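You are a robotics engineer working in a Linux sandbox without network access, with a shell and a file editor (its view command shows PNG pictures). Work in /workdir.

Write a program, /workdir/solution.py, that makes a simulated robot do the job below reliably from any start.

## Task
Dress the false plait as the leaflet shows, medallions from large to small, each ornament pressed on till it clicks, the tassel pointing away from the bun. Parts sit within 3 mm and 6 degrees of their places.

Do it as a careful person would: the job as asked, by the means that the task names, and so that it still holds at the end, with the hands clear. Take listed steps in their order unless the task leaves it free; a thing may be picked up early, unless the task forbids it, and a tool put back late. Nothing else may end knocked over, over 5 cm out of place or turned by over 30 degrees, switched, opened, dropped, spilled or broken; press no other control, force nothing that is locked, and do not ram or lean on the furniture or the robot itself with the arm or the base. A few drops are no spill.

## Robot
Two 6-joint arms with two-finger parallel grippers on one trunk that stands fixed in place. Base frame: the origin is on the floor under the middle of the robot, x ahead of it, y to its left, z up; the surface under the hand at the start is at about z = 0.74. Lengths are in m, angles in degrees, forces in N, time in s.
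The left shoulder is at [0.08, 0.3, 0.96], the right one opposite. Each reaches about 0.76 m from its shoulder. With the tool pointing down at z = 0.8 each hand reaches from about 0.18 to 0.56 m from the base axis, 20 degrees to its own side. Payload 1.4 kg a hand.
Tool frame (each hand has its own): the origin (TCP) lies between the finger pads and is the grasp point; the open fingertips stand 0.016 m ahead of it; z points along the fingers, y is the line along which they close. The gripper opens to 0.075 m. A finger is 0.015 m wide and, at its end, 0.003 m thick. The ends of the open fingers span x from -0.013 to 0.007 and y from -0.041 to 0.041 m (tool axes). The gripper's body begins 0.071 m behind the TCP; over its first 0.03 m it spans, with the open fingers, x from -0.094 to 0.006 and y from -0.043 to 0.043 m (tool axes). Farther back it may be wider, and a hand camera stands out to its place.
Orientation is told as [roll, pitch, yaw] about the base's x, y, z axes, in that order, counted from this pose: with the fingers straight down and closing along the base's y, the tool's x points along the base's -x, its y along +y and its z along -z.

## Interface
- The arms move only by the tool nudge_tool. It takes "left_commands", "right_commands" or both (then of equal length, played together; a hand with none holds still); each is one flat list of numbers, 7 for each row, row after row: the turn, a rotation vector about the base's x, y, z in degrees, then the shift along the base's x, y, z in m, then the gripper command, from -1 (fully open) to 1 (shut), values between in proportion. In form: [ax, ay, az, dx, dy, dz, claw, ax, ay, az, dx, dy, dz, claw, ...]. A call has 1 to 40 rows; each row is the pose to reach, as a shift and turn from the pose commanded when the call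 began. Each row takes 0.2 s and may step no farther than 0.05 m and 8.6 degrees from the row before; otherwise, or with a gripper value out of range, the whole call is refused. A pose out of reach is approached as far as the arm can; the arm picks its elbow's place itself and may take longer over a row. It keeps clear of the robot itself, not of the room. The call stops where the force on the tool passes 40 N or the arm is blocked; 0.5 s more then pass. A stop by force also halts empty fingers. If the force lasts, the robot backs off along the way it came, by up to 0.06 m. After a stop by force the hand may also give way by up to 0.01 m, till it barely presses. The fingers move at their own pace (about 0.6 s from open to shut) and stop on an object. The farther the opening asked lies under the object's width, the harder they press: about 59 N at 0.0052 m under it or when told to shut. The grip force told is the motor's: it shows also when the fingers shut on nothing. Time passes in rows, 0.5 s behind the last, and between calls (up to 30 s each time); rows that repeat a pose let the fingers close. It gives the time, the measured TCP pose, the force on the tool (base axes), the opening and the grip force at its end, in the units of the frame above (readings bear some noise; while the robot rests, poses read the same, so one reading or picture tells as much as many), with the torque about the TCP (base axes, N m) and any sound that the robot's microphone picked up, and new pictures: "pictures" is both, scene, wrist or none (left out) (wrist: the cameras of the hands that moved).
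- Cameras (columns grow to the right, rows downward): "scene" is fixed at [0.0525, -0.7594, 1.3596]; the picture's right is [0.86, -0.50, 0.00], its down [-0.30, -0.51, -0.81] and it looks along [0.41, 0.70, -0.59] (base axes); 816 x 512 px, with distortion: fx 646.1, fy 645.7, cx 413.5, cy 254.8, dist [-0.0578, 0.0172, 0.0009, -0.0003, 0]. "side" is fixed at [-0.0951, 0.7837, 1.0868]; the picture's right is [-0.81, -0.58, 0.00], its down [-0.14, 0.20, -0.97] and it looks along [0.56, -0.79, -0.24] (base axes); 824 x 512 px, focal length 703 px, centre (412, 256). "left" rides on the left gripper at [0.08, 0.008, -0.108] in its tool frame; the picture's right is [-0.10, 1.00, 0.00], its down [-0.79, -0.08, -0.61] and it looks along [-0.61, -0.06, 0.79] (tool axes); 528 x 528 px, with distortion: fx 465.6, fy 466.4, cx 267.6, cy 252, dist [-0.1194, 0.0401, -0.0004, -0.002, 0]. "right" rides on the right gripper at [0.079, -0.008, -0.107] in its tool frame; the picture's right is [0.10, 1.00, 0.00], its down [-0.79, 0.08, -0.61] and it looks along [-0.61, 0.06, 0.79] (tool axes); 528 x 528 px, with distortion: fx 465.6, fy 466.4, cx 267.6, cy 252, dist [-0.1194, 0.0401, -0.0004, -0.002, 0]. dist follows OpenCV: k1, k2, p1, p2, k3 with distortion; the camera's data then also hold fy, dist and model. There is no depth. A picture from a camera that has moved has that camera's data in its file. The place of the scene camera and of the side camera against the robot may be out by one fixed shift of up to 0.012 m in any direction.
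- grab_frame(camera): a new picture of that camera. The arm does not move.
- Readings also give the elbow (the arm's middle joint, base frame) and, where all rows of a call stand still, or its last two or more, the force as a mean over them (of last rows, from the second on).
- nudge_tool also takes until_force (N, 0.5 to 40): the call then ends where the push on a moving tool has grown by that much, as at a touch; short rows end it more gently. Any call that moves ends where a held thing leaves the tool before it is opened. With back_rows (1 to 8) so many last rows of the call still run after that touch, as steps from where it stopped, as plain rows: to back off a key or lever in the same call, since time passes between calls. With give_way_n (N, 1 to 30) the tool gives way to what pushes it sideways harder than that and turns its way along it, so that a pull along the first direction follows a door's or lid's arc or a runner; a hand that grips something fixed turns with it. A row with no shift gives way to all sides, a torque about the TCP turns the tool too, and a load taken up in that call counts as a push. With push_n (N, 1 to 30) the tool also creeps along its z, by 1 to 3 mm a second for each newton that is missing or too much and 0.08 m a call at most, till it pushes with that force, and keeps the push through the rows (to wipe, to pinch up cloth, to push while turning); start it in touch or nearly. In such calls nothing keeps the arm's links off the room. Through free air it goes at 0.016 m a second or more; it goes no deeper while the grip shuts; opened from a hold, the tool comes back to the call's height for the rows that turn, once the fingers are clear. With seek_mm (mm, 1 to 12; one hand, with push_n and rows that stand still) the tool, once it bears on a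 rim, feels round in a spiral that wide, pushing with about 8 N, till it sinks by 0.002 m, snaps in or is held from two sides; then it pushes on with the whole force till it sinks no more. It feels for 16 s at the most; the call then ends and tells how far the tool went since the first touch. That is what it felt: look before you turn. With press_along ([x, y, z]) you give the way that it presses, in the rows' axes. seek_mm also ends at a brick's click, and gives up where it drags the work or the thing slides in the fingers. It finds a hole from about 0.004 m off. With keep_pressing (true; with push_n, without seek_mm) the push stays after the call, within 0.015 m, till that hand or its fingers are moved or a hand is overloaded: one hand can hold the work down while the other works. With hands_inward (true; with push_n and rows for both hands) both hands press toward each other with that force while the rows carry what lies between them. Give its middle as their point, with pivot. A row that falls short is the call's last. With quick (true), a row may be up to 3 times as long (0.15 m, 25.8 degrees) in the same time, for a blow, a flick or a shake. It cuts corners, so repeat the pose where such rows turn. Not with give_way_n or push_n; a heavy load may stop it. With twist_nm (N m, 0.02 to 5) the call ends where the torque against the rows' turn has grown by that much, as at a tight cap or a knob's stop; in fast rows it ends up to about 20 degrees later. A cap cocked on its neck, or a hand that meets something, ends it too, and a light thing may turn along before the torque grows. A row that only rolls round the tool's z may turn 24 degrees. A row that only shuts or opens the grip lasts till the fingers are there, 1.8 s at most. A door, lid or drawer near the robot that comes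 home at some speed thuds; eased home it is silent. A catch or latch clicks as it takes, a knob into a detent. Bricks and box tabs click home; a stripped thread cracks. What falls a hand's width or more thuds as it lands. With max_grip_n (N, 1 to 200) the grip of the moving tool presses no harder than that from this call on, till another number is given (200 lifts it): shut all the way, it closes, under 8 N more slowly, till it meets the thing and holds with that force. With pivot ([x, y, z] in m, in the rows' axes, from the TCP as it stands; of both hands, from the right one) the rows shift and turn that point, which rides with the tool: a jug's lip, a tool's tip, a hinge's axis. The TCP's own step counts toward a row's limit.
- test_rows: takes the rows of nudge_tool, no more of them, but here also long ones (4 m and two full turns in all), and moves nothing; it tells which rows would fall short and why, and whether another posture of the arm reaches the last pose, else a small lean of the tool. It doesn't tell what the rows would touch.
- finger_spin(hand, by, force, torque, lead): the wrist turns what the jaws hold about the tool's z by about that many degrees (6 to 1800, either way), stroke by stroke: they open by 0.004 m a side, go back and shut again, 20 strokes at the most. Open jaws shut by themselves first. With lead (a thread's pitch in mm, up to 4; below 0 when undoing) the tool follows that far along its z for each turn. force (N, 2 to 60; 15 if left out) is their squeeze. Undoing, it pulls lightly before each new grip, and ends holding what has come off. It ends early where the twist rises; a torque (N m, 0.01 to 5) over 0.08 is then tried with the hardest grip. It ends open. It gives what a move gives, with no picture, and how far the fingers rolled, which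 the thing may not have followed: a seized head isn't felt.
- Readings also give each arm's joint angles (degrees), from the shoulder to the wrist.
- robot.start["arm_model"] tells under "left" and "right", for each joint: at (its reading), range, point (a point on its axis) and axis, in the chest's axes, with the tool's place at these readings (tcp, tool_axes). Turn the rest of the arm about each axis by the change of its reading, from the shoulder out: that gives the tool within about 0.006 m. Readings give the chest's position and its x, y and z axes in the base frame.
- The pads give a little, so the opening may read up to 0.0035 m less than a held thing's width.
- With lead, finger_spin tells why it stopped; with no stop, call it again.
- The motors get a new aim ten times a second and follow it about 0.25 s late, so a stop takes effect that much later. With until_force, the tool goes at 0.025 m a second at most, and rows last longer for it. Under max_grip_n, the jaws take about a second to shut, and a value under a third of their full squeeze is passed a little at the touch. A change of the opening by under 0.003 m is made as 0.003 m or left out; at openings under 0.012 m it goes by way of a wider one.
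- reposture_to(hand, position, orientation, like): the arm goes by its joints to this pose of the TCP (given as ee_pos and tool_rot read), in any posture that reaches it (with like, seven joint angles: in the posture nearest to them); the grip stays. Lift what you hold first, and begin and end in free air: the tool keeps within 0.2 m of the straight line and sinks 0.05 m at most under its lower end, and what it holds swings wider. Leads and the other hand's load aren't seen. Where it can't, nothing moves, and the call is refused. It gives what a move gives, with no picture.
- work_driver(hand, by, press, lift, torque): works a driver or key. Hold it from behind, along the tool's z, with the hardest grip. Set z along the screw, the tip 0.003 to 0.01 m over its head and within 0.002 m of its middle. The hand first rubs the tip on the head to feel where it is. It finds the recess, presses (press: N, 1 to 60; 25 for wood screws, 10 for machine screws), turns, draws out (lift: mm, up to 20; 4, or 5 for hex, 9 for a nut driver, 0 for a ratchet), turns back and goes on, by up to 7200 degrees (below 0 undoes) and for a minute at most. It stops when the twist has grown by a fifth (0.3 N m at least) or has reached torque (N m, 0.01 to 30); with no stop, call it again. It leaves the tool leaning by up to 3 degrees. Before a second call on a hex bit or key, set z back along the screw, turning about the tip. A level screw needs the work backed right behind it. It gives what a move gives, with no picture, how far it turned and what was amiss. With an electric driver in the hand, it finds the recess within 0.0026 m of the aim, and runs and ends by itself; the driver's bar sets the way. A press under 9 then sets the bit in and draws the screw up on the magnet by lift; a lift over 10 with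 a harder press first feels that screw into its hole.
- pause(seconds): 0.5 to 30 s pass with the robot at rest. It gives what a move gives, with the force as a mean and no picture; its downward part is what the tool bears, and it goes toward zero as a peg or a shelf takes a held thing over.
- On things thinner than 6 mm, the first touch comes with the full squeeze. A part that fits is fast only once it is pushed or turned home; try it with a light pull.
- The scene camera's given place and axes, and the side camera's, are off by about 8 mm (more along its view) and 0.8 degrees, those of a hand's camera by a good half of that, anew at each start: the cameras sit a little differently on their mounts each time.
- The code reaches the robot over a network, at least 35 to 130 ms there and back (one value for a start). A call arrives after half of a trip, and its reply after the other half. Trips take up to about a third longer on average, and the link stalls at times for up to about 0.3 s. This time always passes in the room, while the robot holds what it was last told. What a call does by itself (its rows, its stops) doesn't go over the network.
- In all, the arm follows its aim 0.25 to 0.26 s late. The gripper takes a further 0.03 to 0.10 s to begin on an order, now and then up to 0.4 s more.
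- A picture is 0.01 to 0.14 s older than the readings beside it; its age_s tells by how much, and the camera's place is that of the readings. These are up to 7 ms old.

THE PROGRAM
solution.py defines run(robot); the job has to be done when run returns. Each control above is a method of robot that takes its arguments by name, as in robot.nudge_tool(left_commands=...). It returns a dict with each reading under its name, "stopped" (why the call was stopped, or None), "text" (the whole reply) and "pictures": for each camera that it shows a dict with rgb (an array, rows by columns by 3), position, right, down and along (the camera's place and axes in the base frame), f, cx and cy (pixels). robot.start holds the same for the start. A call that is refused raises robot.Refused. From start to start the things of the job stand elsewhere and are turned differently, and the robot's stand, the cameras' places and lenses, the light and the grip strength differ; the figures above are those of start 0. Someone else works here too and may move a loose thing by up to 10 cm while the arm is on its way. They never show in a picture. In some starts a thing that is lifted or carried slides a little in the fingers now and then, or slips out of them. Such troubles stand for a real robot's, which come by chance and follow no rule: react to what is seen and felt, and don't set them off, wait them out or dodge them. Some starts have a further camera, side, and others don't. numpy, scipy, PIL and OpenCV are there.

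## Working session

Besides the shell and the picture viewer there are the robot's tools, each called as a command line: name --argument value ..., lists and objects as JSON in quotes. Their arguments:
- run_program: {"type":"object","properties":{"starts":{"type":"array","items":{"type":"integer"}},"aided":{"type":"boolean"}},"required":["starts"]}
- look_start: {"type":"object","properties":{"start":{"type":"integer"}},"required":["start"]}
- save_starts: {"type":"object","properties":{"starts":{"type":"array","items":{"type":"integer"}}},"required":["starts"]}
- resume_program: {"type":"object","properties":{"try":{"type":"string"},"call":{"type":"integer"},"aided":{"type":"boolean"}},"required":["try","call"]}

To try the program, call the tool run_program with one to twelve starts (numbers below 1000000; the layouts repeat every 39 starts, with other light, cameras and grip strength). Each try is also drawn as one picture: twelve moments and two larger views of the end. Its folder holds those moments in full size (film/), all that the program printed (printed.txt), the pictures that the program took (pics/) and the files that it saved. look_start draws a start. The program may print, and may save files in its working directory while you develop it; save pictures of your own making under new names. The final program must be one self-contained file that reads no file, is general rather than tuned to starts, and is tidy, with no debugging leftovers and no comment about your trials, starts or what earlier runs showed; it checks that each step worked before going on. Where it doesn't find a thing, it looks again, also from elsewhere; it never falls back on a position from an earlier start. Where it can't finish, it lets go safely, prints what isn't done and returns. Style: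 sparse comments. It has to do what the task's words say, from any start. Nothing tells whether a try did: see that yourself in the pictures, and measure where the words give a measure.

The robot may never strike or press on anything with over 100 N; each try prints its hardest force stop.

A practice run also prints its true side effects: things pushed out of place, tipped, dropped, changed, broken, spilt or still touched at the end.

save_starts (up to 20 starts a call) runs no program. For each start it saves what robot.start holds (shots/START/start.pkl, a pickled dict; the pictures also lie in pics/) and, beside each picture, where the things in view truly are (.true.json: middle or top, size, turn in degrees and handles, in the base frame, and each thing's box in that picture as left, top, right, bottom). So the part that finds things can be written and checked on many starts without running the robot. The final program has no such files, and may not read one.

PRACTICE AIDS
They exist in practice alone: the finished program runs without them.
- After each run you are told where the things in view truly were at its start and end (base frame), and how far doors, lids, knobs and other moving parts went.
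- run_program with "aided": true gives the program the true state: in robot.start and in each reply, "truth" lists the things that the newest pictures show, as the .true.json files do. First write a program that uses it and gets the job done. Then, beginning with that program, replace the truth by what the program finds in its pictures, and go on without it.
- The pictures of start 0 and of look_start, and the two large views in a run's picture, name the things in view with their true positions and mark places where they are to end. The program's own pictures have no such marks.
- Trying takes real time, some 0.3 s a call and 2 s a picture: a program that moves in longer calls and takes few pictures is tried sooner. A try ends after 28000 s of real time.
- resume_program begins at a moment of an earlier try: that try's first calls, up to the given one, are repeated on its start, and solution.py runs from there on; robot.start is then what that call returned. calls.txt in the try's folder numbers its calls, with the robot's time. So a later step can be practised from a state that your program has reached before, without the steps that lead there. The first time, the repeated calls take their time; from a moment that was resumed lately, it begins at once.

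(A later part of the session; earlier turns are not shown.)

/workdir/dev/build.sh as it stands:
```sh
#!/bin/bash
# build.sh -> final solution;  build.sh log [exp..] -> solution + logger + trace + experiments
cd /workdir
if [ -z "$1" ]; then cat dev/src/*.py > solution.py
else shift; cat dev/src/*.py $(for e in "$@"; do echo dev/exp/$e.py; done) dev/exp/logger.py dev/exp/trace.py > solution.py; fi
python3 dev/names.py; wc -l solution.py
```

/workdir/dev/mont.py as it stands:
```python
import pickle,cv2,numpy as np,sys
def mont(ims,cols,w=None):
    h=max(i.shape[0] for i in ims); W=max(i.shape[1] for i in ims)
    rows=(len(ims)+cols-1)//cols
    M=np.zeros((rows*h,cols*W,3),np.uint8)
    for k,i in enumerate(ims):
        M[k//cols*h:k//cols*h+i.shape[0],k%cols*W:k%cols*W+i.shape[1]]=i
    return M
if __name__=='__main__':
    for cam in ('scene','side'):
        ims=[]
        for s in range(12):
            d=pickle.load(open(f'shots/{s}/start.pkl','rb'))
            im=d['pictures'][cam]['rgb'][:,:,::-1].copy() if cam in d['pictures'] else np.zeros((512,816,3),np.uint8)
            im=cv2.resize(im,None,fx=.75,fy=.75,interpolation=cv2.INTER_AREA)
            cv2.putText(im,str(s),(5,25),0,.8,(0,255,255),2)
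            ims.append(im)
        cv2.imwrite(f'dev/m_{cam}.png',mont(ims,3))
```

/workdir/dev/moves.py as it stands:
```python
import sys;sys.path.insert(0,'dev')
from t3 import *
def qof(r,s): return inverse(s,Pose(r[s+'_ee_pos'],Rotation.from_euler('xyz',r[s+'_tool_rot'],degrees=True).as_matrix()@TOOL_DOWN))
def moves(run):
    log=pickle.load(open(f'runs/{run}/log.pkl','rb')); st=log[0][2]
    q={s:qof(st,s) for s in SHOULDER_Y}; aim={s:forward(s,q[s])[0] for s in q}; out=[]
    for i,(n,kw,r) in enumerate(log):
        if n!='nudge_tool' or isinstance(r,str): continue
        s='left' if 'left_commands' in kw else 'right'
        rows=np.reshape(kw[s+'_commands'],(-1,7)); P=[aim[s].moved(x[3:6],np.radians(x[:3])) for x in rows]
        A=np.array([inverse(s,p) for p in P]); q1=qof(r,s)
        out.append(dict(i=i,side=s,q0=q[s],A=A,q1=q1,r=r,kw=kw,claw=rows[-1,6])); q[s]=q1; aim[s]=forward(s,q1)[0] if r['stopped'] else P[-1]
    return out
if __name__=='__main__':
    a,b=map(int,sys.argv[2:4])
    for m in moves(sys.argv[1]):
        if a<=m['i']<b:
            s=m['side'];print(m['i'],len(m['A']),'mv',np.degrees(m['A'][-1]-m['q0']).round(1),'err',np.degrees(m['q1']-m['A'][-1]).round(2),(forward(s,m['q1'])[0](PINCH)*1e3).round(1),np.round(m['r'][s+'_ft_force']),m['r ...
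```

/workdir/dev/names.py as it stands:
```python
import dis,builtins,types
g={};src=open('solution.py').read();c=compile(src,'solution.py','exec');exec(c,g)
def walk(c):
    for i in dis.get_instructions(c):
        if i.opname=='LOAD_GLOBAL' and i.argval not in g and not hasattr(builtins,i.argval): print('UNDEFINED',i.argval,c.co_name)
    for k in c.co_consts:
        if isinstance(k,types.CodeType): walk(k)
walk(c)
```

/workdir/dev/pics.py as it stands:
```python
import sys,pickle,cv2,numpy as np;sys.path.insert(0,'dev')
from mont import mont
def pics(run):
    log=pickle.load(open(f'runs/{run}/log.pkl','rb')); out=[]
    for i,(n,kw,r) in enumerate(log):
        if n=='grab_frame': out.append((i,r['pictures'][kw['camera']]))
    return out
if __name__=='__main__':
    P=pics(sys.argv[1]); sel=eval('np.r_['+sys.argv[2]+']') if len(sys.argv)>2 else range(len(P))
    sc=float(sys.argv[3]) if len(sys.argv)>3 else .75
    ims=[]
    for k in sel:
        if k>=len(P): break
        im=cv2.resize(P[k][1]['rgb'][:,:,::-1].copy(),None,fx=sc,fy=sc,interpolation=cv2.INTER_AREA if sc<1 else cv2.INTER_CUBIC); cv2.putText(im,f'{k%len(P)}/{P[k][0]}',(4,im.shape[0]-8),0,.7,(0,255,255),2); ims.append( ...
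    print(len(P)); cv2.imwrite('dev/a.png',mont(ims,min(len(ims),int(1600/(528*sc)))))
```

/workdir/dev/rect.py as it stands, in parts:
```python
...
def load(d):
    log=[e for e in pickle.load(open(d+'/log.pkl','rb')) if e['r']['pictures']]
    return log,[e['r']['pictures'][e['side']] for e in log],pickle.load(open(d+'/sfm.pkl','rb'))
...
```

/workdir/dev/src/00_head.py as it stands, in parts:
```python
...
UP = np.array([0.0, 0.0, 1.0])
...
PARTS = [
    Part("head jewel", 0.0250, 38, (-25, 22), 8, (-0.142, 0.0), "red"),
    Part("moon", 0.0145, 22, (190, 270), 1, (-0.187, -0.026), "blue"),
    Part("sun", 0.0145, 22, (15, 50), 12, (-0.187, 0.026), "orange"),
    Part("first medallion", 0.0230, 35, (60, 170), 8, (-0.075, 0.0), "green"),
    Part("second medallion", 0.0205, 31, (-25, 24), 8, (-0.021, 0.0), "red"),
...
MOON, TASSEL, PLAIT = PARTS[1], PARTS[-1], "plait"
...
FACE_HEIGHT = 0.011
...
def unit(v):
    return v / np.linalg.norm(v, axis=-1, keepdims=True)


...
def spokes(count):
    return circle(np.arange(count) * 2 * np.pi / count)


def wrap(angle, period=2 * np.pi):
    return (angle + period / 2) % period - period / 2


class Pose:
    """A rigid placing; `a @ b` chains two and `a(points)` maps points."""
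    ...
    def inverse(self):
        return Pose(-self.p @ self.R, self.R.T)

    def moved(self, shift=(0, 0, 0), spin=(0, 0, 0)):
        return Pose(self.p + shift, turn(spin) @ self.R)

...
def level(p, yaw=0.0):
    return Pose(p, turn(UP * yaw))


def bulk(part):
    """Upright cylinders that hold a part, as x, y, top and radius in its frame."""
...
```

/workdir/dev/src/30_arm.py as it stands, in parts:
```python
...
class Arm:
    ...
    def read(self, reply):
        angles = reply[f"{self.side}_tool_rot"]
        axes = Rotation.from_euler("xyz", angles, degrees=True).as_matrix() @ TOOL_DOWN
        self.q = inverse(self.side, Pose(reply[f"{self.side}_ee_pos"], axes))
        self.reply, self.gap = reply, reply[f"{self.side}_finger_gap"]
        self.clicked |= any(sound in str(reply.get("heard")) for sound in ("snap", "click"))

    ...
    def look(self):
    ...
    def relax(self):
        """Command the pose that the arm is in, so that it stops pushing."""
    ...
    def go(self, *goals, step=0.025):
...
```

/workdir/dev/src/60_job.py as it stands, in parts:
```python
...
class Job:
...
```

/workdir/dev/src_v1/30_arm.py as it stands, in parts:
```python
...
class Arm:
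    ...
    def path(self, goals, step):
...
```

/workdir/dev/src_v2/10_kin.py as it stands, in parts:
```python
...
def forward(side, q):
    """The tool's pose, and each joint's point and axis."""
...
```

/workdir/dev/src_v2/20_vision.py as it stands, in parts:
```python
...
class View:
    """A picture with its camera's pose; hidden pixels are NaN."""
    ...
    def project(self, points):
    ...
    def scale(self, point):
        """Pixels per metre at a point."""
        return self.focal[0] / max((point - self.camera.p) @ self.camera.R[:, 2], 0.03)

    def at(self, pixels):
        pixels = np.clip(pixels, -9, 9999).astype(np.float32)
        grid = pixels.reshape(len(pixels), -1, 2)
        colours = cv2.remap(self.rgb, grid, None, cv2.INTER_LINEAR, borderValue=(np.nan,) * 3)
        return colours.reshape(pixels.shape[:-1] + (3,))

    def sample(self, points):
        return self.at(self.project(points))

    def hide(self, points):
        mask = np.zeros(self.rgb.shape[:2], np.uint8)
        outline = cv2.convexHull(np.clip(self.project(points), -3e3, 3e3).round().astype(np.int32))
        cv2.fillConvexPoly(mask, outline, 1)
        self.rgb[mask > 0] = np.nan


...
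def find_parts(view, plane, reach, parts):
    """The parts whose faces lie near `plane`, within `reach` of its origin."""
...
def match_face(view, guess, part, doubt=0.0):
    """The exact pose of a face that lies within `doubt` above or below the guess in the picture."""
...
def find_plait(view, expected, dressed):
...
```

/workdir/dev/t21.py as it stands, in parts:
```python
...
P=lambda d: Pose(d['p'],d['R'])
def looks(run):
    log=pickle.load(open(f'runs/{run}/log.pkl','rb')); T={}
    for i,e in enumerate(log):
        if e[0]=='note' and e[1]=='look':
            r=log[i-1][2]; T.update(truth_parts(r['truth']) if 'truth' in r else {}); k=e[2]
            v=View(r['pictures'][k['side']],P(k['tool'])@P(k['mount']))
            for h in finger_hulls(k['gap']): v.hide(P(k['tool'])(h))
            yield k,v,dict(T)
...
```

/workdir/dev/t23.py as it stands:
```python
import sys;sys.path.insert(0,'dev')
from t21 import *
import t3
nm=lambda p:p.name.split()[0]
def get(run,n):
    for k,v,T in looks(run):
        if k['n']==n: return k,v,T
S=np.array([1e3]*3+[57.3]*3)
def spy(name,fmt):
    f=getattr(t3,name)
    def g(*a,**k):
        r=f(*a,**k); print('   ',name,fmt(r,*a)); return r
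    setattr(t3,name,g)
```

View /workdir/dev/a.png

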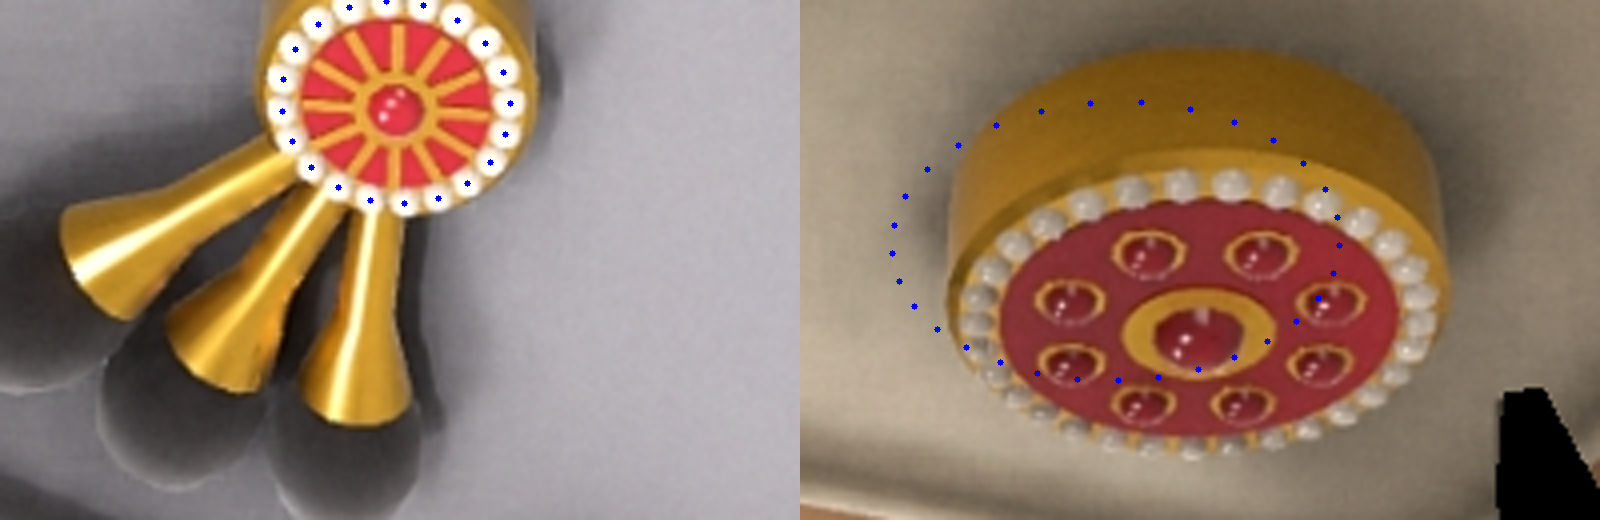

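```bash
cd /workdir && python3 - <<'E'
import sys;sys.path.insert(0,'dev')
from t23 import *
from moves import qof
L=pickle.load(open('runs/019_start15/log.pkl','rb'))
for i in list(range(178,186))+list(range(384,392)):
    n,kw,r=L[i]; s='left' if i<300 else 'right'
    if n=='nudge_tool': print(i,len(kw[s+'_commands'])//7,r['time_s'],r[s+'_ee_pos'],r[s+'_tool_rot'],r[s+'_ft_force'],r[s+'_joint angles'],np.degrees(qof(r,s)).round(1))
    if n=='grab_frame': p=r['pictures'][s]; print(i,r['taken'],{k:p[k] for k in p if k not in('rgb','f','fy','cx','cy','dist','model')})
    if n=='note': print(np.degrees(r['q']))
print(np.reshape(L[384][1]['right_commands'],(-1,7))[-10:]*[1,1,1,1e3,1e3,1e3,1])
print(np.reshape(L[180][1]['left_commands'],(-1,7))[-8:]*[1,1,1,1e3,1e3,1e3,1])
E
```

```text
178  {'position': array([0.34, 0.05, 0.92]), 'right': array([0.12, 0.99, 0.07]), 'down': array([ 0.59, -0.13,  0.79]), 'along': array([ 0.79, -0.06, -0.6 ]), 'age_s': 0.024}
[-34.41  45.24 -15.79 -41.13  10.06  31.42]
180 23 255.2 [0.5906, 0.2801, 0.8338] [-4.3, -25.4, -58.3] [4.5, 0.1, 0.6] [-1.5, 65.5, 0.0, 36.8, 68.1, 65.9, -58.7] [  1.5  65.7 -53.4 -21.7 -24.  -58.7]
181  {'position': array([0.54, 0.39, 0.9 ]), 'right': array([ 0.91,  0.42, -0.02]), 'down': array([ 0.2 , -0.4 ,  0.89]), 'along': array([ 0.36, -0.82, -0.45]), 'age_s': 0.022}
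[  1.37  65.93 -54.09 -21.49 -24.03 -58.65]
183 9 257.8 [0.578, 0.2795, 0.7834] [-6.7, -24.1, -58.0] [-3.6, -0.3, -0.7] [-1.4, 66.6, 0.0, 46.1, 60.6, 65.9, -59.4] [  1.4  66.6 -44.  -29.3 -24.1 -59.4]
184  {'position': array([0.53, 0.39, 0.85]), 'right': array([ 0.91,  0.41, -0.06]), 'down': array([ 0.24, -0.4 ,  0.88]), 'along': array([ 0.33, -0.82, -0.46]), 'age_s': 0.025}
[  1.31  66.78 -44.23 -29.23 -24.05 -59.29]
384 27 550.1 [0.586, -0.4159, 0.8205] [-1.9, -16.5, -56.3] [2.5, -1.4, -1.9] [-11.6, 76.6, 0.0, 17.2, 75.7, 102.9, 43.7] [-11.6  77.1 -73.9 -13.8 -12.9 -43.7]
385  {'position': array([ 0.52, -0.33,  0.9 ]), 'right': array([ 0.78,  0.62, -0.06]), 'down': array([ 0.4 , -0.43,  0.81]), 'along': array([ 0.48, -0.66, -0.58]), 'age_s': 0.031}
[-11.67  76.29 -72.46 -14.46 -12.94 -43.76]
387 9 552.9 [0.5583, -0.4129, 0.7728] [-5.5, -12.9, -54.9] [-10.1, 2.7, 0.9] [-11.9, 70.2, 0.0, 40.8, 63.2, 102.8, 42.9] [-11.9  70.2 -49.3 -26.7 -12.8 -43. ]
388  {'position': array([ 0.5 , -0.33,  0.86]), 'right': array([ 0.77,  0.63, -0.11]), 'down': array([ 0.47, -0.44,  0.77]), 'along': array([ 0.43, -0.64, -0.63]), 'age_s': 0.04}
[-11.96  70.12 -49.35 -26.74 -12.79 -42.94]
390 21 558.1 [0.4841, -0.407, 0.8853] [2.7, -1.3, -6.1] [0.9, -0.7, -1.7] [-14.4, 50.9, 0.0, 52.9, 75.3, 87.1, -8.3] [-14.4  50.9 -37.1 -14.7   2.9   8.3]
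391  {'position': array([ 0.4 , -0.41,  0.99]), 'right': array([0.01, 1.  , 0.05]), 'down': array([ 0.77, -0.04,  0.63]), 'along': array([ 0.63,  0.03, -0.77]), 'age_s': 0.025}
[[  -2.47    1.82  -63.14   89.04 -222.77  -17.24   -0.12]
 [  -2.6     1.87  -67.23   95.05 -237.15  -18.01   -0.12]
 [  -2.74    1.91  -71.32  101.07 -251.52  -18.81   -0.12]
 [  -2.89    1.96  -75.41  107.09 -265.89  -19.62   -0.12]
 [  -2.96    1.97  -74.27  129.11 -255.71  -20.5    -0.12]
 [  -3.01    2.01  -74.27  147.02 -254.83  -21.75   -0.12]
 [  -3.01    2.01  -74.27  147.02 -254.83  -21.75   -0.12]
 [  -3.01    2.01  -74.27  147.02 -254.83  -21.75   -0.12]
 [  -3.01    2.01  -74.27  147.02 -254.83  -21.75   -0.12]
 [  -1.34    0.71  -73.68  151.87 -258.62  -10.51   -0.12]]
[[-12.12  -2.83 -54.5   86.25 220.17 -15.56  -0.52]
 [-13.26  -3.42 -58.55  93.38 236.78 -15.44  -0.52]
 [-13.29  -3.36 -58.53 113.1  237.23 -16.3   -0.52]
 [-13.31  -3.3  -58.51 132.76 237.67 -17.21  -0.52]
 [-13.31  -3.3  -58.51 132.76 237.67 -17.21  -0.52]
 [-13.31  -3.3  -58.51 132.76 237.67 -17.21  -0.52]
 [-13.31  -3.3  -58.51 132.76 237.67 -17.21  -0.52]
 [-11.59  -4.21 -58.25 136.94 235.71  -7.51  -0.52]]
```

```bash
cd /workdir && cat > dev/t24.py <<'E'
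# true tool pose from part sightings + truth vs. reading
import sys;sys.path.insert(0,'dev')
from t23 import *
run=sys.argv[1]
for k,v,T in looks(run):
    if k['by']!='pick' or k['side']!=sys.argv[2]: continue
    part=PARTS[k['dressed']]; e=P(k['map'][nm(part)]); s=t3.find_parts(v,e,.05,[part]).get(part)
    if not s: continue
    t=T[part]; d=s.pose.yaw-t.yaw; t=t@level([0,0,0],d-wrap(d,2*np.pi/part.folds))
    tool=t@s.pose.inverse()@P(k['tool']); rd=forward(k['side'],k['q'])[0]
    print(k['n'],nm(part),'q',np.degrees(k['q']).round(),'true-read',((tool-rd)*S).round(1),'true-model',((tool-P(k['tool']))*S).round(1),'dq',np.degrees(inverse(k['side'],tool)-k['q']).round(1))
E
python3 dev/t24.py 019_start15 right; python3 dev/t24.py 019_start15 left
```

```text
66 fifth q [ 34.  29.  11. -56.  -5. -16.] true-read [-0.9  6.3  1.2  0.3 -1.7 -4.1] true-model [-15.4  10.9  -1.3  -0.2   0.6   1.3] dq [ 1.2 -0.6  0.8 -1.2 -2.2 -4.9]
72 tassel q [-12.  76. -72. -14. -13. -44.] true-read [22.6 -4.6 25.1 -2.1 -7.1 -4.1] true-model [17.4 11.7 22.6 -0.3 -4.9  1.4] dq [ 0.3 -5.2  5.5 -6.7 -1.7 -4.2]
75 tassel q [-12.  66. -49. -37.  -7. -13.] true-read [ 1.1  2.6  0.1 -0.8 -1.4 -4.3] true-model [-13.2  20.5 -14.8   0.8   3.4   1.8] dq [ 0.6 -1.8  3.8 -2.8 -2.3 -4.5]
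76 tassel q [-10.  65. -50. -30. -19. -44.] true-read [ 1.8  0.3  0.3 -0.8 -2.6 -3.8] true-model [-5.9 18.1 -2.3  1.   0.9  2.1] dq [ 0.3 -2.7  5.4 -4.  -1.4 -4.1]
24 sun q [ -2.  38.  -2. -48. -10. -28.] true-read [ 0.3 -0.4  3.7  0.2 -5.4 -0.2] true-model [-24.9   7.1  -0.7  -0.3  -0.    1.2] dq [-0.2 -4.7  7.5 -8.1  0.3 -0.1]
25 sun q [ -2.  42.   0. -55. -10. -27.] true-read [-0.2 -0.4  4.8  0.2 -5.4 -0.3] true-model [-23.2   6.7   1.7  -0.2  -0.4   1.1] dq [-0.2 -4.6  7.6 -8.3  0.3 -0.2]
30 first q [  7.  64. -48. -30.  -3.  -7.] true-read [-4.2  2.3  5.   0.8 -4.8 -0.4] true-model [-28.5   9.6  -0.5  -0.4   0.6   1.3] dq [  0.2  -9.1  16.7 -12.5   0.   -0.6]
36 second q [  1.  66. -54. -21. -24. -59.] true-read [ 1.1  2.7 10.3  0.6 -6.8  0. ] true-model [-21.9  12.3   6.1  -0.1  -1.1   1.9] dq [  0.1 -11.3  20.  -15.4   0.4  -0.2]
39 second q [  1.  65. -52. -21. -24. -59.] true-read [-5.8  1.   3.7  1.1 -5.8 -0.1] true-model [-28.8  10.3  -0.6   0.5   0.    2. ] dq [ -0.2 -11.5  21.4 -15.7   1.   -0.1]
51 fourth q [ 11.  37.   1. -53. -18. -38.] true-read [-1.2  4.4  5.6  1.3 -5.3 -0.2] true-model [-24.1   5.8  -0.1  -0.6  -0.1   1.6] dq [ 0.5 -4.7  7.4 -7.9 -0.  -0.8]
52 fourth q [ 12.  41.   4. -60. -18. -39.] true-read [-0.8  4.4  6.3  0.9 -4.8 -0.5] true-model [-25.8   7.3   0.   -0.9   0.6   1.5] dq [ 0.7 -4.   6.3 -6.8 -0.4 -1.1]
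57 fifth q [  8.  43.  -9. -51. -27. -47.] true-read [-1.3  2.7  7.   1.3 -5.1 -0. ] true-model [-24.6   7.5   3.3  -0.3   0.3   1.8] dq [ 0.2 -4.9  7.8 -7.9  0.5 -0.4]
61 fifth q [  3.  48. -21. -41.  -7. -17.] true-read [ 0.   1.4  5.3  0.5 -4.9 -0.4] true-model [-23.    9.    2.7  -0.6   0.2   1.5] dq [ 0.1 -5.3  8.6 -8.2  0.1 -0.6]
62 fifth q [  4.  51. -16. -48. -10. -28.] true-read [-0.3  2.7  5.5  1.  -4.9 -0.2] true-model [-23.5  10.    3.2  -0.    0.2   1.8] dq [ 0.1 -5.   8.4 -8.3  0.5 -0.4]
```

```bash
cd /workdir && sed -n 315,318p runs/019_start15/calls.txt; cat > dev/exp/e8.py <<'E'

def run(robot):
    job = Job(robot); arm = job.arms[1]; arm.opening = arm.gap; arm.relax()
    T = level([0.5924, -0.421, 0.756], np.radians(-91))
    def show(tag):
        v = arm.look(); s = find_parts(v, T, .08, [TASSEL]).get(TASSEL) or find_parts(v, T.moved(-.02 * UP), .08, [TASSEL]).get(TASSEL)
        print(tag, np.degrees(arm.q).round(), s and (((T @ s.pose.inverse() @ arm.tool) - arm.tool) * _S).round(1), np.round(arm.reply['right_ft_force']))
    show('first'); arm.read(robot.pause(seconds=5)); show('waited')
    g = arm.tool
    for dx in (.003, .008, .015, .03, .06, .03, .015, .008, .003):
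        arm.go(g.moved([-dx, 0, 0]), step=0.004); show(dx)
    for dx in (.08, .012):
        arm.go(g.moved([-dx, 0, 0])); show(dx)
    arm.read(robot.pause(seconds=5)); show('waited')
E
dev/build.sh log e8
```

```text
315 543.3 s grab_frame
316 550.1 s nudge_tool
317 550.1 s grab_frame
318 552.9 s nudge_tool
1374 solution.py
```

resume_program --try "019_start15" --call 316 --aided true

```text
start 15: the program ran to its end; ended at 593 s after 31 calls; force stops 0; side effects: none; picture: runs/020_start15/film.png
truly, at the start (base frame, m): false plait middle [0.443, -0.042, 0.759], turned -92.0 degrees; large head jewel middle [0.672, -0.45, 0.75], turned -91.0 degrees; sun ornament middle [0.496, 0.275, 0.75], turned -91.0 degrees; moon ornament middle [0.586, -0.364, 0.75], turned -91.0 degrees; large medallion middle [0.584, 0.361, 0.75], turned -91.0 degrees; large medallion middle [0.584, 0.276, 0.75], turned -91.0 degrees; medium medallion middle [0.678, -0.365, 0.75], turned -91.0 degrees; small medallion middle [0.497, 0.365, 0.75], turned -91.0 degrees; small medallion middle [0.539, 0.319, 0.75], turned -91.0 degrees; plait tassel middle [0.592, -0.442, 0.754], turned -91.0 degrees; folded uniform t-shirt middle [0.29, 0.605, 0.771], turned -89.0 degrees; folded uniform t-shirt middle [0.293, 0.609, 0.75], turned -91.0 degrees; jewellery tray middle [0.542, 0.319, 0.745], turned -91.0 degrees; plait leaflet middle [0.693, -0.059, 0.873], turned -87.0 degrees
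truly, at the end (base frame, m): false plait middle [0.443, -0.042, 0.759], turned -92.0 degrees; large head jewel middle [0.447, 0.1, 0.779], turned -91.0 degrees; sun ornament middle [0.475, 0.144, 0.779], turned -91.0 degrees; moon ornament middle [0.423, 0.146, 0.779], turned -76.0 degrees; large medallion middle [0.445, 0.033, 0.779], turned -92.0 degrees; large medallion middle [0.443, -0.021, 0.779], turned -92.0 degrees; medium medallion middle [0.442, -0.07, 0.779], turned -92.0 degrees; small medallion middle [0.44, -0.114, 0.779], turned -92.0 degrees; small medallion middle [0.439, -0.153, 0.779], turned -91.0 degrees; plait tassel middle [0.592, -0.442, 0.754], turned -91.0 degrees; jewellery tray middle [0.632, -0.409, 0.745], turned -91.0 degrees; folded uniform t-shirt middle [0.29, 0.605, 0.771], turned -89.0 degrees; school bottle middle [0.418, -0.68, 0.813], turned -90.0 degrees; folded uniform t-shirt middle [0.293, 0.609, 0.75], turned -91.0 degrees; jewellery tray middle [0.542, 0.319, 0.745], turned -91.0 degrees; drinking spout middle [0.268, -0.63, 0.755], turned 90.0 degrees
```

```bash
cd /workdir && cat runs/020_start15/out.txt | cut -c1-150
```

```text
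#2first [-12.  77. -70. -15. -13. -44.] [ 0.3 -3.4 -7.8 -1.6 -1.7 -4. ] [-3.  0. -2.]
#3waited [-12.  77. -71. -15. -13. -44.] [ 0.3 -3.6 -7.5 -1.4 -1.8 -3.9] [ 1.  0. -1.]
#40.003 [-12.  73. -60. -19. -13. -44.] None [-7.  2. -2.]
#50.008 [-12.  70. -55. -22. -13. -44.] None [ 1. -0. -1.]
#60.015 [-12.  67. -48. -26. -13. -44.] [ 2.5 -3.8 -6.6 -1.3 -1.9 -3.8] [ 2. -0. -1.]
#70.03 [-12.  61. -37. -31. -13. -43.] None [ 7. -2. -1.]
#80.06 [-13.  53. -22. -38. -13. -42.] None [ 6. -1. -0.]
#90.03 [-12.  60. -37. -31. -13. -43.] [ 3.7 -5.5 -6.6 -1.7 -2.  -4.1] [-6.  2. -1.]
#100.015 [-12.  66. -49. -25. -13. -44.] [ 2.6 -5.3 -7.4 -1.5 -2.2 -4. ] [-6.  1. -0.]
#110.008 [-12.  69. -54. -23. -13. -44.] [ 2.5 -5.5 -6.7 -1.6 -1.8 -4.2] [ 1. -1.  0.]
#120.003 [-12.  73. -62. -19. -13. -44.] [ 1.1 -4.5 -7.2 -1.4 -1.9 -4.1] [ 1. -1. -1.]
#130.08 [-14.  47. -11. -43. -12. -41.] None [-2.  2. -1.]
#140.012 [-12.  66. -50. -25. -13. -43.] [ 3.5 -4.8 -6.7 -1.5 -2.1 -4.1] [ 5. -1.  1.]
#15waited [-12.  66. -50. -25. -13. -43.] [ 3.2 -4.8 -6.9 -1.4 -1.9 -4. ] [ 5. -1.  1.]
```

```bash
cd /workdir && python3 dev/pics.py 020_start15 1,2,4,7,8 .6
```

```text
16
```

View /workdir/dev/a.png

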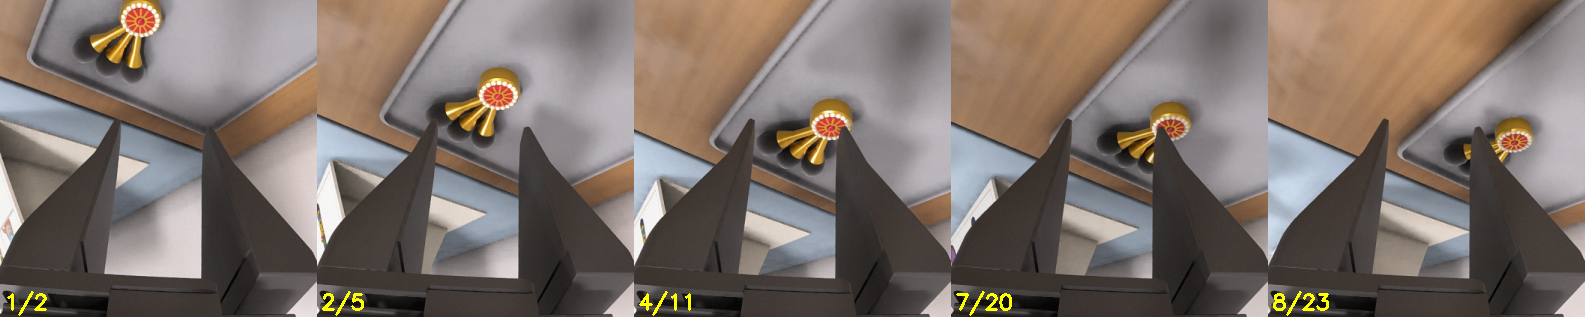

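```bash
cd /workdir
cat > dev/t25.py <<'E'
# true tool poses for all looks
import sys;sys.path.insert(0,'dev')
from t23 import *
from multiprocessing import Pool
def one(run):
    out=[]
    for k,v,T in looks(run):
        part=PARTS[min(k['dressed'],8)]; tool=P(k['tool'])
        if k['by']=='pick':
            e=P(k['map'][nm(part)]); s=t3.find_parts(v,e,.03,[part]).get(part)
            if not s: continue
            t=T[part]; d=s.pose.yaw-t.yaw; t=t@level([0,0,0],d-wrap(d,2*np.pi/(22 if part is MOON else part.folds))); what=nm(part)
        elif k['by'] in('bring','misfit'):
            if k['hold']:
                for x,y,top,radius in bulk(part):
                    rim=spokes(24)*(radius+.002); v.hide((tool@P(k['hold']))(np.vstack([rim+[x,y,top],rim+[x,y,-FACE_HEIGHT]])))
            s=find_plait(v,P(k['map']['plait']),PARTS[:k['dressed']]); t=T['plait']; what='plait'
            if not s or s.support<70: continue
        else: continue
        out.append((run,k['n'],k['side'],what,k['q'],vars(t@s.pose.inverse()@tool)))
    return out
if __name__=='__main__':
    with Pool(2) as p: R=sum(p.map(one,[r[5:] for r in sorted(glob.glob('runs/'+sys.argv[1]+'*'))]),[])
    pickle.dump(R,open('dev/t25.pkl','wb')); print(len(R))
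E
time python3 dev/t25.py 019
cat > dev/t26.py <<'E'
import sys;sys.path.insert(0,'dev')
from t23 import *
from scipy.optimize import least_squares
R=pickle.load(open('dev/t25.pkl','rb'))
W=1/np.array([.0015]*3+[.006]*3)
def A(side,q,x): return forward(side,q+x[:6])[0].moved(x[6:9])
def A0(side,q,x): return forward(side,q+x[:6])[0].moved([*x[6:8],0])
def C(side,q,x): return Pose(forward(side,q)[0].p+x[6:9],forward(side,q+x[:6])[0].R)
def D(side,q,x): return forward(side,q+x[:6])[0]@Pose(x[6:9])
for key in sorted({r[0:3:2] for r in R}):
    L=[r for r in R if r[0:3:2]==key and r[3]!='moon']; o=f'{key[0][9:]:2} {key[1][0]} {len(L)}'
    for f in (A0,A,C,D):
        res=lambda x:np.r_[np.concatenate([(P(r[5])-f(key[1],r[4],x))*W for r in L]),x/.1]
        s=least_squares(res,np.zeros(9),loss='soft_l1'); E=s.fun[:-9].reshape(-1,6)/W*S
        o+=f' |{f.__name__} {s.cost/len(L):.1f}'
        if f in (A,C): o+=f' {np.degrees(s.x[:6]).round(1)} {(s.x[6:]*1e3).round()}'
        if f is A: bad=[(r[1],e.round().astype(int).tolist()) for r,e in zip(L,E) if np.linalg.norm(e[:3])>6]
    print(o,bad)
E
python3 dev/t26.py
```

```text
381
1  l 21 |A0 5.0 |A 4.6 [-0.2  1.   1.7 -2.  -0.9 -2.6] [ 6.  2. 10.] |C 5.7 [ 2.5  0.3  0.3  0.3 -1.5 -5.1] [ 1.  4. -3.] |D 4.8 [(38, [7, 84, 0, 0, 0, 0])]
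1  r 22 |A0 2.5 |A 2.5 [-0.   0.4  0.5  0.8  0.5  0.1] [ 8. -2.  2.] |C 3.9 [ 1.7  0.5  0.5  0.5  0.3 -1.7] [ 1. -1. -2.] |D 4.1 []
13 l 29 |A0 1.1 |A 1.1 [ 0.4  0.9 -0.3 -1.1 -0.8 -1.2] [-5.  2.  3.] |C 1.4 [ 1.9 -0.2 -0.2 -0.2 -1.2 -2.6] [-0. -0. -1.] |D 1.2 []
13 r 14 |A0 1.3 |A 1.2 [ 0.9  0.   1.4 -2.6 -2.3  0.4] [-1.  2.  6.] |C 1.2 [ 0.8 -0.4 -0.4 -0.4 -2.3  0.5] [0. 0. 0.] |D 1.3 []
14 l 30 |A0 1.5 |A 1.5 [ 0.1  0.4  0.6  1.1 -0.7 -1.1] [11. -1.  2.] |C 3.9 [ 0.8  0.7  0.7  0.7 -0.8 -1.9] [ 4.  4. -3.] |D 1.7 []
14 r 14 |A0 1.6 |A 1.6 [ 0.5  0.9  1.2  2.2 -0.2 -1.7] [19. -4.  4.] |C 7.0 [-0.1  1.4  1.4  1.4 -0.1 -1. ] [  2. -11.  -5.] |D 6.0 []
15 l 27 |A0 2.1 |A 2.1 [-0.2 -0.7  0.8 -5.3  0.6 -0.4] [-20.   2.  -0.] |C 5.2 [ 0.6 -1.7 -1.7 -1.7  0.3 -1.1] [-4. -7.  5.] |D 4.0 [(36, [0, 1, 6, 0, -2, 0]), (39, [-7, -1, 0, 0, -1, 0])]
15 r 17 |A0 3.8 |A 3.7 [ 0.8  0.8  0.2 -2.5 -2.3 -4.4] [-8. -0.  6.] |C 5.2 [ 0.8 -0.5 -0.5 -0.5 -2.4 -4.4] [-1.  5.  2.] |D 4.2 [(72, [19, -5, 26, 0, -5, 0])]
22 l 29 |A0 1.9 |A 1.8 [ 0.1 -0.   1.8  0.7 -0.4  0.5] [14.  1.  4.] |C 5.7 [-0.4  0.8  0.8  0.8 -0.2  1. ] [ 3. 10. -4.] |D 3.2 []
22 r 13 |A0 1.2 |A 1.2 [ 0.1 -0.2  1.  -1.4  0.7  2.6] [ 0. -1.  2.] |C 1.7 [ 0.2 -0.2 -0.2 -0.2  0.7  2.4] [-0. -0. -0.] |D 1.2 []
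34 l 33 |A0 1.2 |A 1.2 [ 0.   0.8  0.  -1.7 -0.5 -0.5] [-4.  2.  6.] |C 1.7 [ 0.7 -0.3 -0.3 -0.3 -0.7 -1. ] [-0.  0.  1.] |D 1.3 []
34 r 20 |A0 1.5 |A 1.4 [ 1.  -1.2  0.1  2.1 -3.5 -0.2] [  5.   5. -10.] |C 1.5 [-1.1  0.3  0.3  0.3 -3.   1.7] [ 0. -0. -3.] |D 1.7 []
4  l 23 |A0 1.6 |A 1.5 [-0.1  1.6 -0.5  1.9  1.4 -0.2] [ 8. -1.  7.] |C 3.0 [ 1.1  1.   1.   1.   1.  -1.3] [ 2.  6. -7.] |D 2.0 []
4  r 21 |A0 1.3 |A 1.3 [-0.3 -0.  -0.2 -3.2  2.5  1.7] [-16.  -5.   1.] |C 3.1 [-0.3 -1.2 -1.2 -1.2  2.5  1.7] [-2.  0.  4.] |D 3.5 []
8  l 32 |A0 2.3 |A 2.3 [-0.  -0.5  2.2 -1.3 -0.6 -3.2] [5. 2. 3.] |C 3.0 [-0.2  0.1  0.1  0.1 -0.5 -3.1] [ 0.  4. -2.] |D 2.6 []
8  r 19 |A0 1.0 |A 1.0 [ 0.1 -0.6 -0.7 -1.2 -0.3  2.2] [-10.  -1.  -7.] |C 1.6 [ 0.3 -0.8 -0.8 -0.8 -0.3  2. ] [-1.  3.  1.] |D 1.9 []
real	2m14.539s
user	4m15.187s
sys	0m2.174s
```

```bash
cd /workdir && grep -A2 -E "^#3[6-9]|^#4[01]" runs/019_start1/out.txt | grep -v settle | cut -c1-120; python3 dev/pics.py 019_start1 37,38,39 .75;  cat runs/019*/out.txt | grep -E "see plait" | awk '{for(i=1;i<=NF;i++) if($i=="plait") print int($(i+1)/10)*10}' | sort -n | uniq -c | head -8 | tr '\n' ' '
```

```text
#36  held change [ 0.  -0.3 -0.1 -0.8 -1.   0.3] pinch in part [ 0.  -0.1 -2.6] gap -1.2
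  see plait 72.00 jump [-0.1 -1.6  3.1 -0.7  0.2 -0.1] res [-0.1 -0.4 -0.2] off [-0.1  0.   0.8  0.1 -0.9 -3.4] 
#37  held change [ 0.1 -0.2 -0.2  0.3 -0.  -0.1] pinch in part [ 0.2 -0.  -2.4] gap -1.2
  see plait 65.00 jump [-1.9 -1.3 -0.2 -0.2  0.1 -0.2] res [0.2 0.  0.1] off [ 0.1  0.1  0.6  0.3 -0.9 -3.7] 
#38  held change [ 0.1 -0.2 -0.1  0.2  0.   0. ] pinch in part [ 0.4  0.  -2.3] gap -1.2
--
#39  see plait 122.00 jump [ 0.5 -0.1  0.7 -0.1 -0.1 -0.1] res [ 0.1 -0.3 -0.3] off [ 0.1  0.2  0.6  0.3 -0.9 -3.7] 
  see second 0.96 jump [ 1.1  1.1  0.2  0.2  0.  -0.3] res [ 0. -0. -0.] off [ 0.1  0.2  0.6  0.3 -0.9 -3.7] 
  misfit 1.4 mm -0.5 deg
--
#40  see third 0.96 jump [ 0.9 -0.4  0.2 -0.8  0.5  0.2] res [-0. -0. -0.] off [-0.8  0.   0.3  1.3  0.7 -0.3] 
#41  see third 0.96 jump [ 0.   0.2  0.5 -0.4  0.5 -0.1] res [ 0.1 -0.1 -0.1] off [-0.8  0.1  0.3  1.2  0.9 -0.4] 
64
      1 20       2 30       8 40      13 50      13 60      15 70      29 80      23 90 
```

View /workdir/dev/a.png

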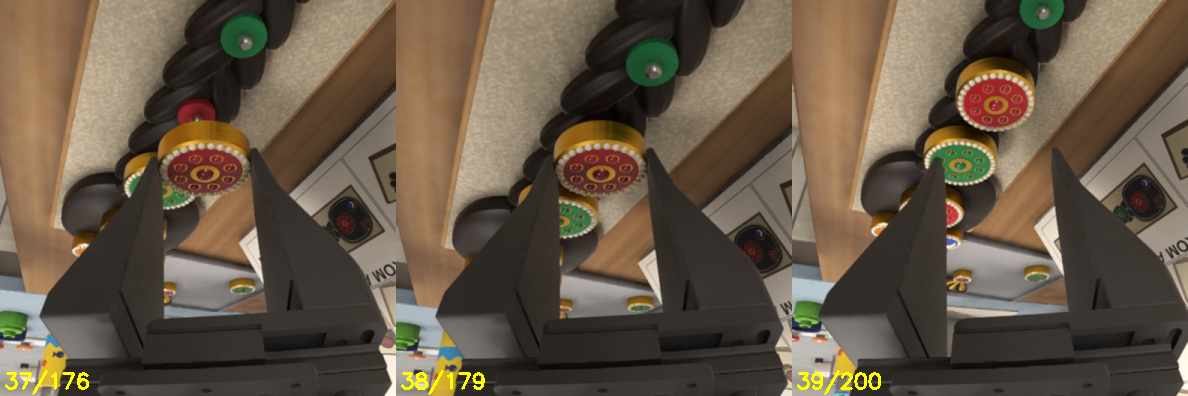

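```bash
cd /workdir
cat > dev/t27.py <<'E'
# dataset of faces (held / lying / seated) with true poses in the camera frame
import sys;sys.path.insert(0,'dev')
from t23 import *
from multiprocessing import Pool
def one(run):
    out=[]; L=list(looks(run))
    for i,(k,v,T) in enumerate(L[:-1]):
        k2=L[i+1][0]
        if k['by'] not in('bring','misfit','pick') or k2['side']!=k['side']: continue
        part=PARTS[k['dressed']-(k['by']=='misfit')]; tool=P(k['tool'])
        tool2=forward(k['side'],k['q']+k2['offsets'][:6])[0].moved(k2['offsets'][6:] if len(k2['offsets'])>6 else 0)
        if k['by']=='pick':
            guess=P(k['map'][nm(part)]); true=tool@tool2.inverse()@level(k2['map'][nm(part)]['p'],T[part].yaw-T['plait'].yaw+P(k2['map']['plait']).yaw)
            if np.linalg.norm(guess.p-true.p)>.008: continue
        else:
            true=tool@tool2.inverse()@P(k2['map']['plait'])@T['plait'].inverse()@T[part]
            guess=tool@P(k['hold']) if k['hold'] else P(k['map'][nm(part)])
        c=v.project(true.p).round().astype(int); x,y=np.maximum(c-130,0)
        vv=dict(camera=vars(v.camera),focal=v.focal,centre=v.centre-[x,y],dist=v.dist)
        out.append((run,k['n'],PARTS.index(part),v.rgb[y:y+260,x:x+260].astype(np.float16),vv,vars(true),vars(guess),k['by']))
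    return out
if __name__=='__main__':
    with Pool(2) as p: R=sum(p.map(one,[r[5:] for a in sys.argv[1:] for r in sorted(glob.glob('runs/'+a+'*'))]),[])
    pickle.dump(R,open('dev/t27.pkl','wb')); print(len(R))
E
python3 dev/t27.py 016 019
cat > dev/t28.py <<'E'
import sys;sys.path.insert(0,'dev')
from t23 import *
from multiprocessing import Pool
C=[]
for run,n,pi,rgb,vv,true,guess,by in pickle.load(open('dev/t27.pkl','rb')):
    v=View.__new__(View); v.__dict__=dict(vv); v.camera=P(vv['camera']); v.rgb=rgb.astype(np.float32)
    C.append((run,n,PARTS[pi],v,P(true),P(guess),by))
def one(i):
    run,n,part,v,true,guess,by=C[i]; rng=np.random.default_rng(i)
    g=Pose(guess.p,true.R).moved(rng.normal(0,.001,3),rng.normal(0,1,3)*[.03,.03,.15 if part is MOON else .05])
    s=t3.match_face(v,g,part,.008)
    if not s: return [np.nan]*6
    ray=unit(true.p-v.camera.p); lat=unit(np.cross(UP,ray)); d=s.pose-true
    return [d[:3]@ray*1e3,d[:3]@lat*1e3,d[:3]@np.cross(ray,lat)*1e3,d[3:]@lat*57.3,wrap(d[5],2*np.pi/part.folds)*57.3,s.support]
def ev(sel=lambda c:True,parts=True):
    I=[i for i,c in enumerate(C) if sel(c)]
    with Pool(2) as p: E=np.array(p.map(one,I))
    for by in('bring','pick','misfit'):
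        for part in (PARTS if parts and by=='bring' else [])+[None]:
            e=E[[C[i][6]==by and (part is None or C[i][2] is part) for i in I]]
            if len(e): print(by[:5].ljust(5),(part.name[:6] if part else 'ALL').ljust(6),len(e),'none',np.isnan(e[:,0]).sum(),'mean',np.nanmean(e,0).round(1)[:5],'sd',np.nanstd(e,0).round(1)[:5],'sc %.2f min %.2f'%(np.nanmean(e[:,5]),np.nanmin(e[:,5])))
    bad=[(i,C[i][2].name[:4],C[i][6][0]) for i,e in zip(I,E) if not (np.abs(e[:5])<[7,3,3,6,4]).all()]
    print(len(bad),'bad',bad[:14]); return I,E
if __name__=='__main__': cv2.setNumThreads(1); ev()
E
export OMP_NUM_THREADS=1; time python3 dev/t28.py
```

```text
508
bring head j 32 none 0 mean [ 1.4 -0.2  0.6  0.1 -0.2] sd [1.3 0.7 0.5 0.6 0.5] sc 0.89 min 0.74
bring moon   33 none 0 mean [ 4.6  0.2 -0.3  0.8 -0.1] sd [2.4 0.7 0.6 0.9 5.2] sc 0.93 min 0.87
bring sun    28 none 0 mean [-0.4 -0.1  0.2 -0.1 -0.3] sd [1.  0.6 0.6 0.8 1.1] sc 0.89 min 0.83
bring first  28 none 0 mean [ 0.6 -0.3  0.2  0.4  0. ] sd [0.7 0.5 0.4 0.4 0.3] sc 0.94 min 0.89
bring second 33 none 0 mean [ 0.9 -0.3  0.7  0.1 -0. ] sd [1.1 0.6 0.6 0.4 0.4] sc 0.87 min 0.77
bring third  26 none 0 mean [ 0.3 -0.   0.   0.2 -0. ] sd [0.8 0.4 0.3 0.4 0.4] sc 0.85 min 0.77
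bring fourth 30 none 1 mean [ 0.9 -0.1  0.6  0.2 -0.5] sd [2.  0.9 2.2 0.4 1.7] sc 0.83 min 0.74
bring fifth  37 none 2 mean [-0.6 -0.1  0.4  0.6 -0.1] sd [1.  0.5 0.5 1.1 0.3] sc 0.82 min 0.72
bring tassel 26 none 0 mean [-1.3  0.1  0.4 -0.1 -0.2] sd [0.6 0.6 0.4 0.6 0.4] sc 0.87 min 0.83
bring ALL    273 none 3 mean [ 0.8 -0.1  0.3  0.3 -0.2] sd [2.1 0.6 0.9 0.7 2. ] sc 0.88 min 0.72
pick  ALL    199 none 6 mean [ 0.2  0.  -0.   0.1 -0.6] sd [1.8 0.3 0.2 0.8 2.9] sc 0.95 min 0.66
misfi ALL    36 none 0 mean [-0.5 -0.1  0.1 -0.4 -1.4] sd [2.1 0.4 0.4 0.6 4.4] sc 0.96 min 0.88
34 bad [(7, 'moon', 'b'), (26, 'moon', 'p'), (108, 'fift', 'b'), (158, 'fift', 'b'), (173, 'moon', 'b'), (176, 'moon', 'm'), (215, 'head', 'p'), (222, 'moon', 'p'), (223, 'moon', 'p'), (225, 'moon', 'b'), (226, 'moon', 'b'), (227, 'moon', 'm'), (241, 'seco', 'p'), (242, 'seco', 'p')]
real	0m56.034s
user	1m46.144s
sys	0m0.616s
```

```bash
cd /workdir && cat > dev/t29.py <<'E'
import sys;sys.path.insert(0,'dev')
from t28 import *
from mont import mont
def show(I,size=200,cols=8,rect=True):
    ims=[]
    for i in I:
        run,n,part,v,true,guess,by=C[i]; s=t3.match_face(v,true,part); p=s.pose if s else true
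        c=v.project(p.p); h=part.radius*v.scale(p.p)*1.15; g=np.stack(np.meshgrid(*[np.linspace(-1,1,size)]*2),-1)
        row=[v.at(c+g*h)]+([v.sample(p(np.dstack([g*[1,-1]*part.radius,0*g[...,0]])))] if rect else [])
        for x in row:
            x=np.nan_to_num(x)[...,::-1].clip(0,255).astype(np.uint8).copy(); cv2.putText(x,str(i),(2,14),0,.5,(0,255,255)); ims.append(x)
    cv2.imwrite('dev/a.png',mont(ims,cols))
E
python3 - <<'E'
import sys;sys.path.insert(0,'dev')
from t29 import *
M=[i for i,c in enumerate(C) if c[2] is MOON and c[6]=='pick']
show([26,222,223,7,173,225,108,158,M[4],M[6],M[8],M[12]])
E
```

```text
(no output)
```

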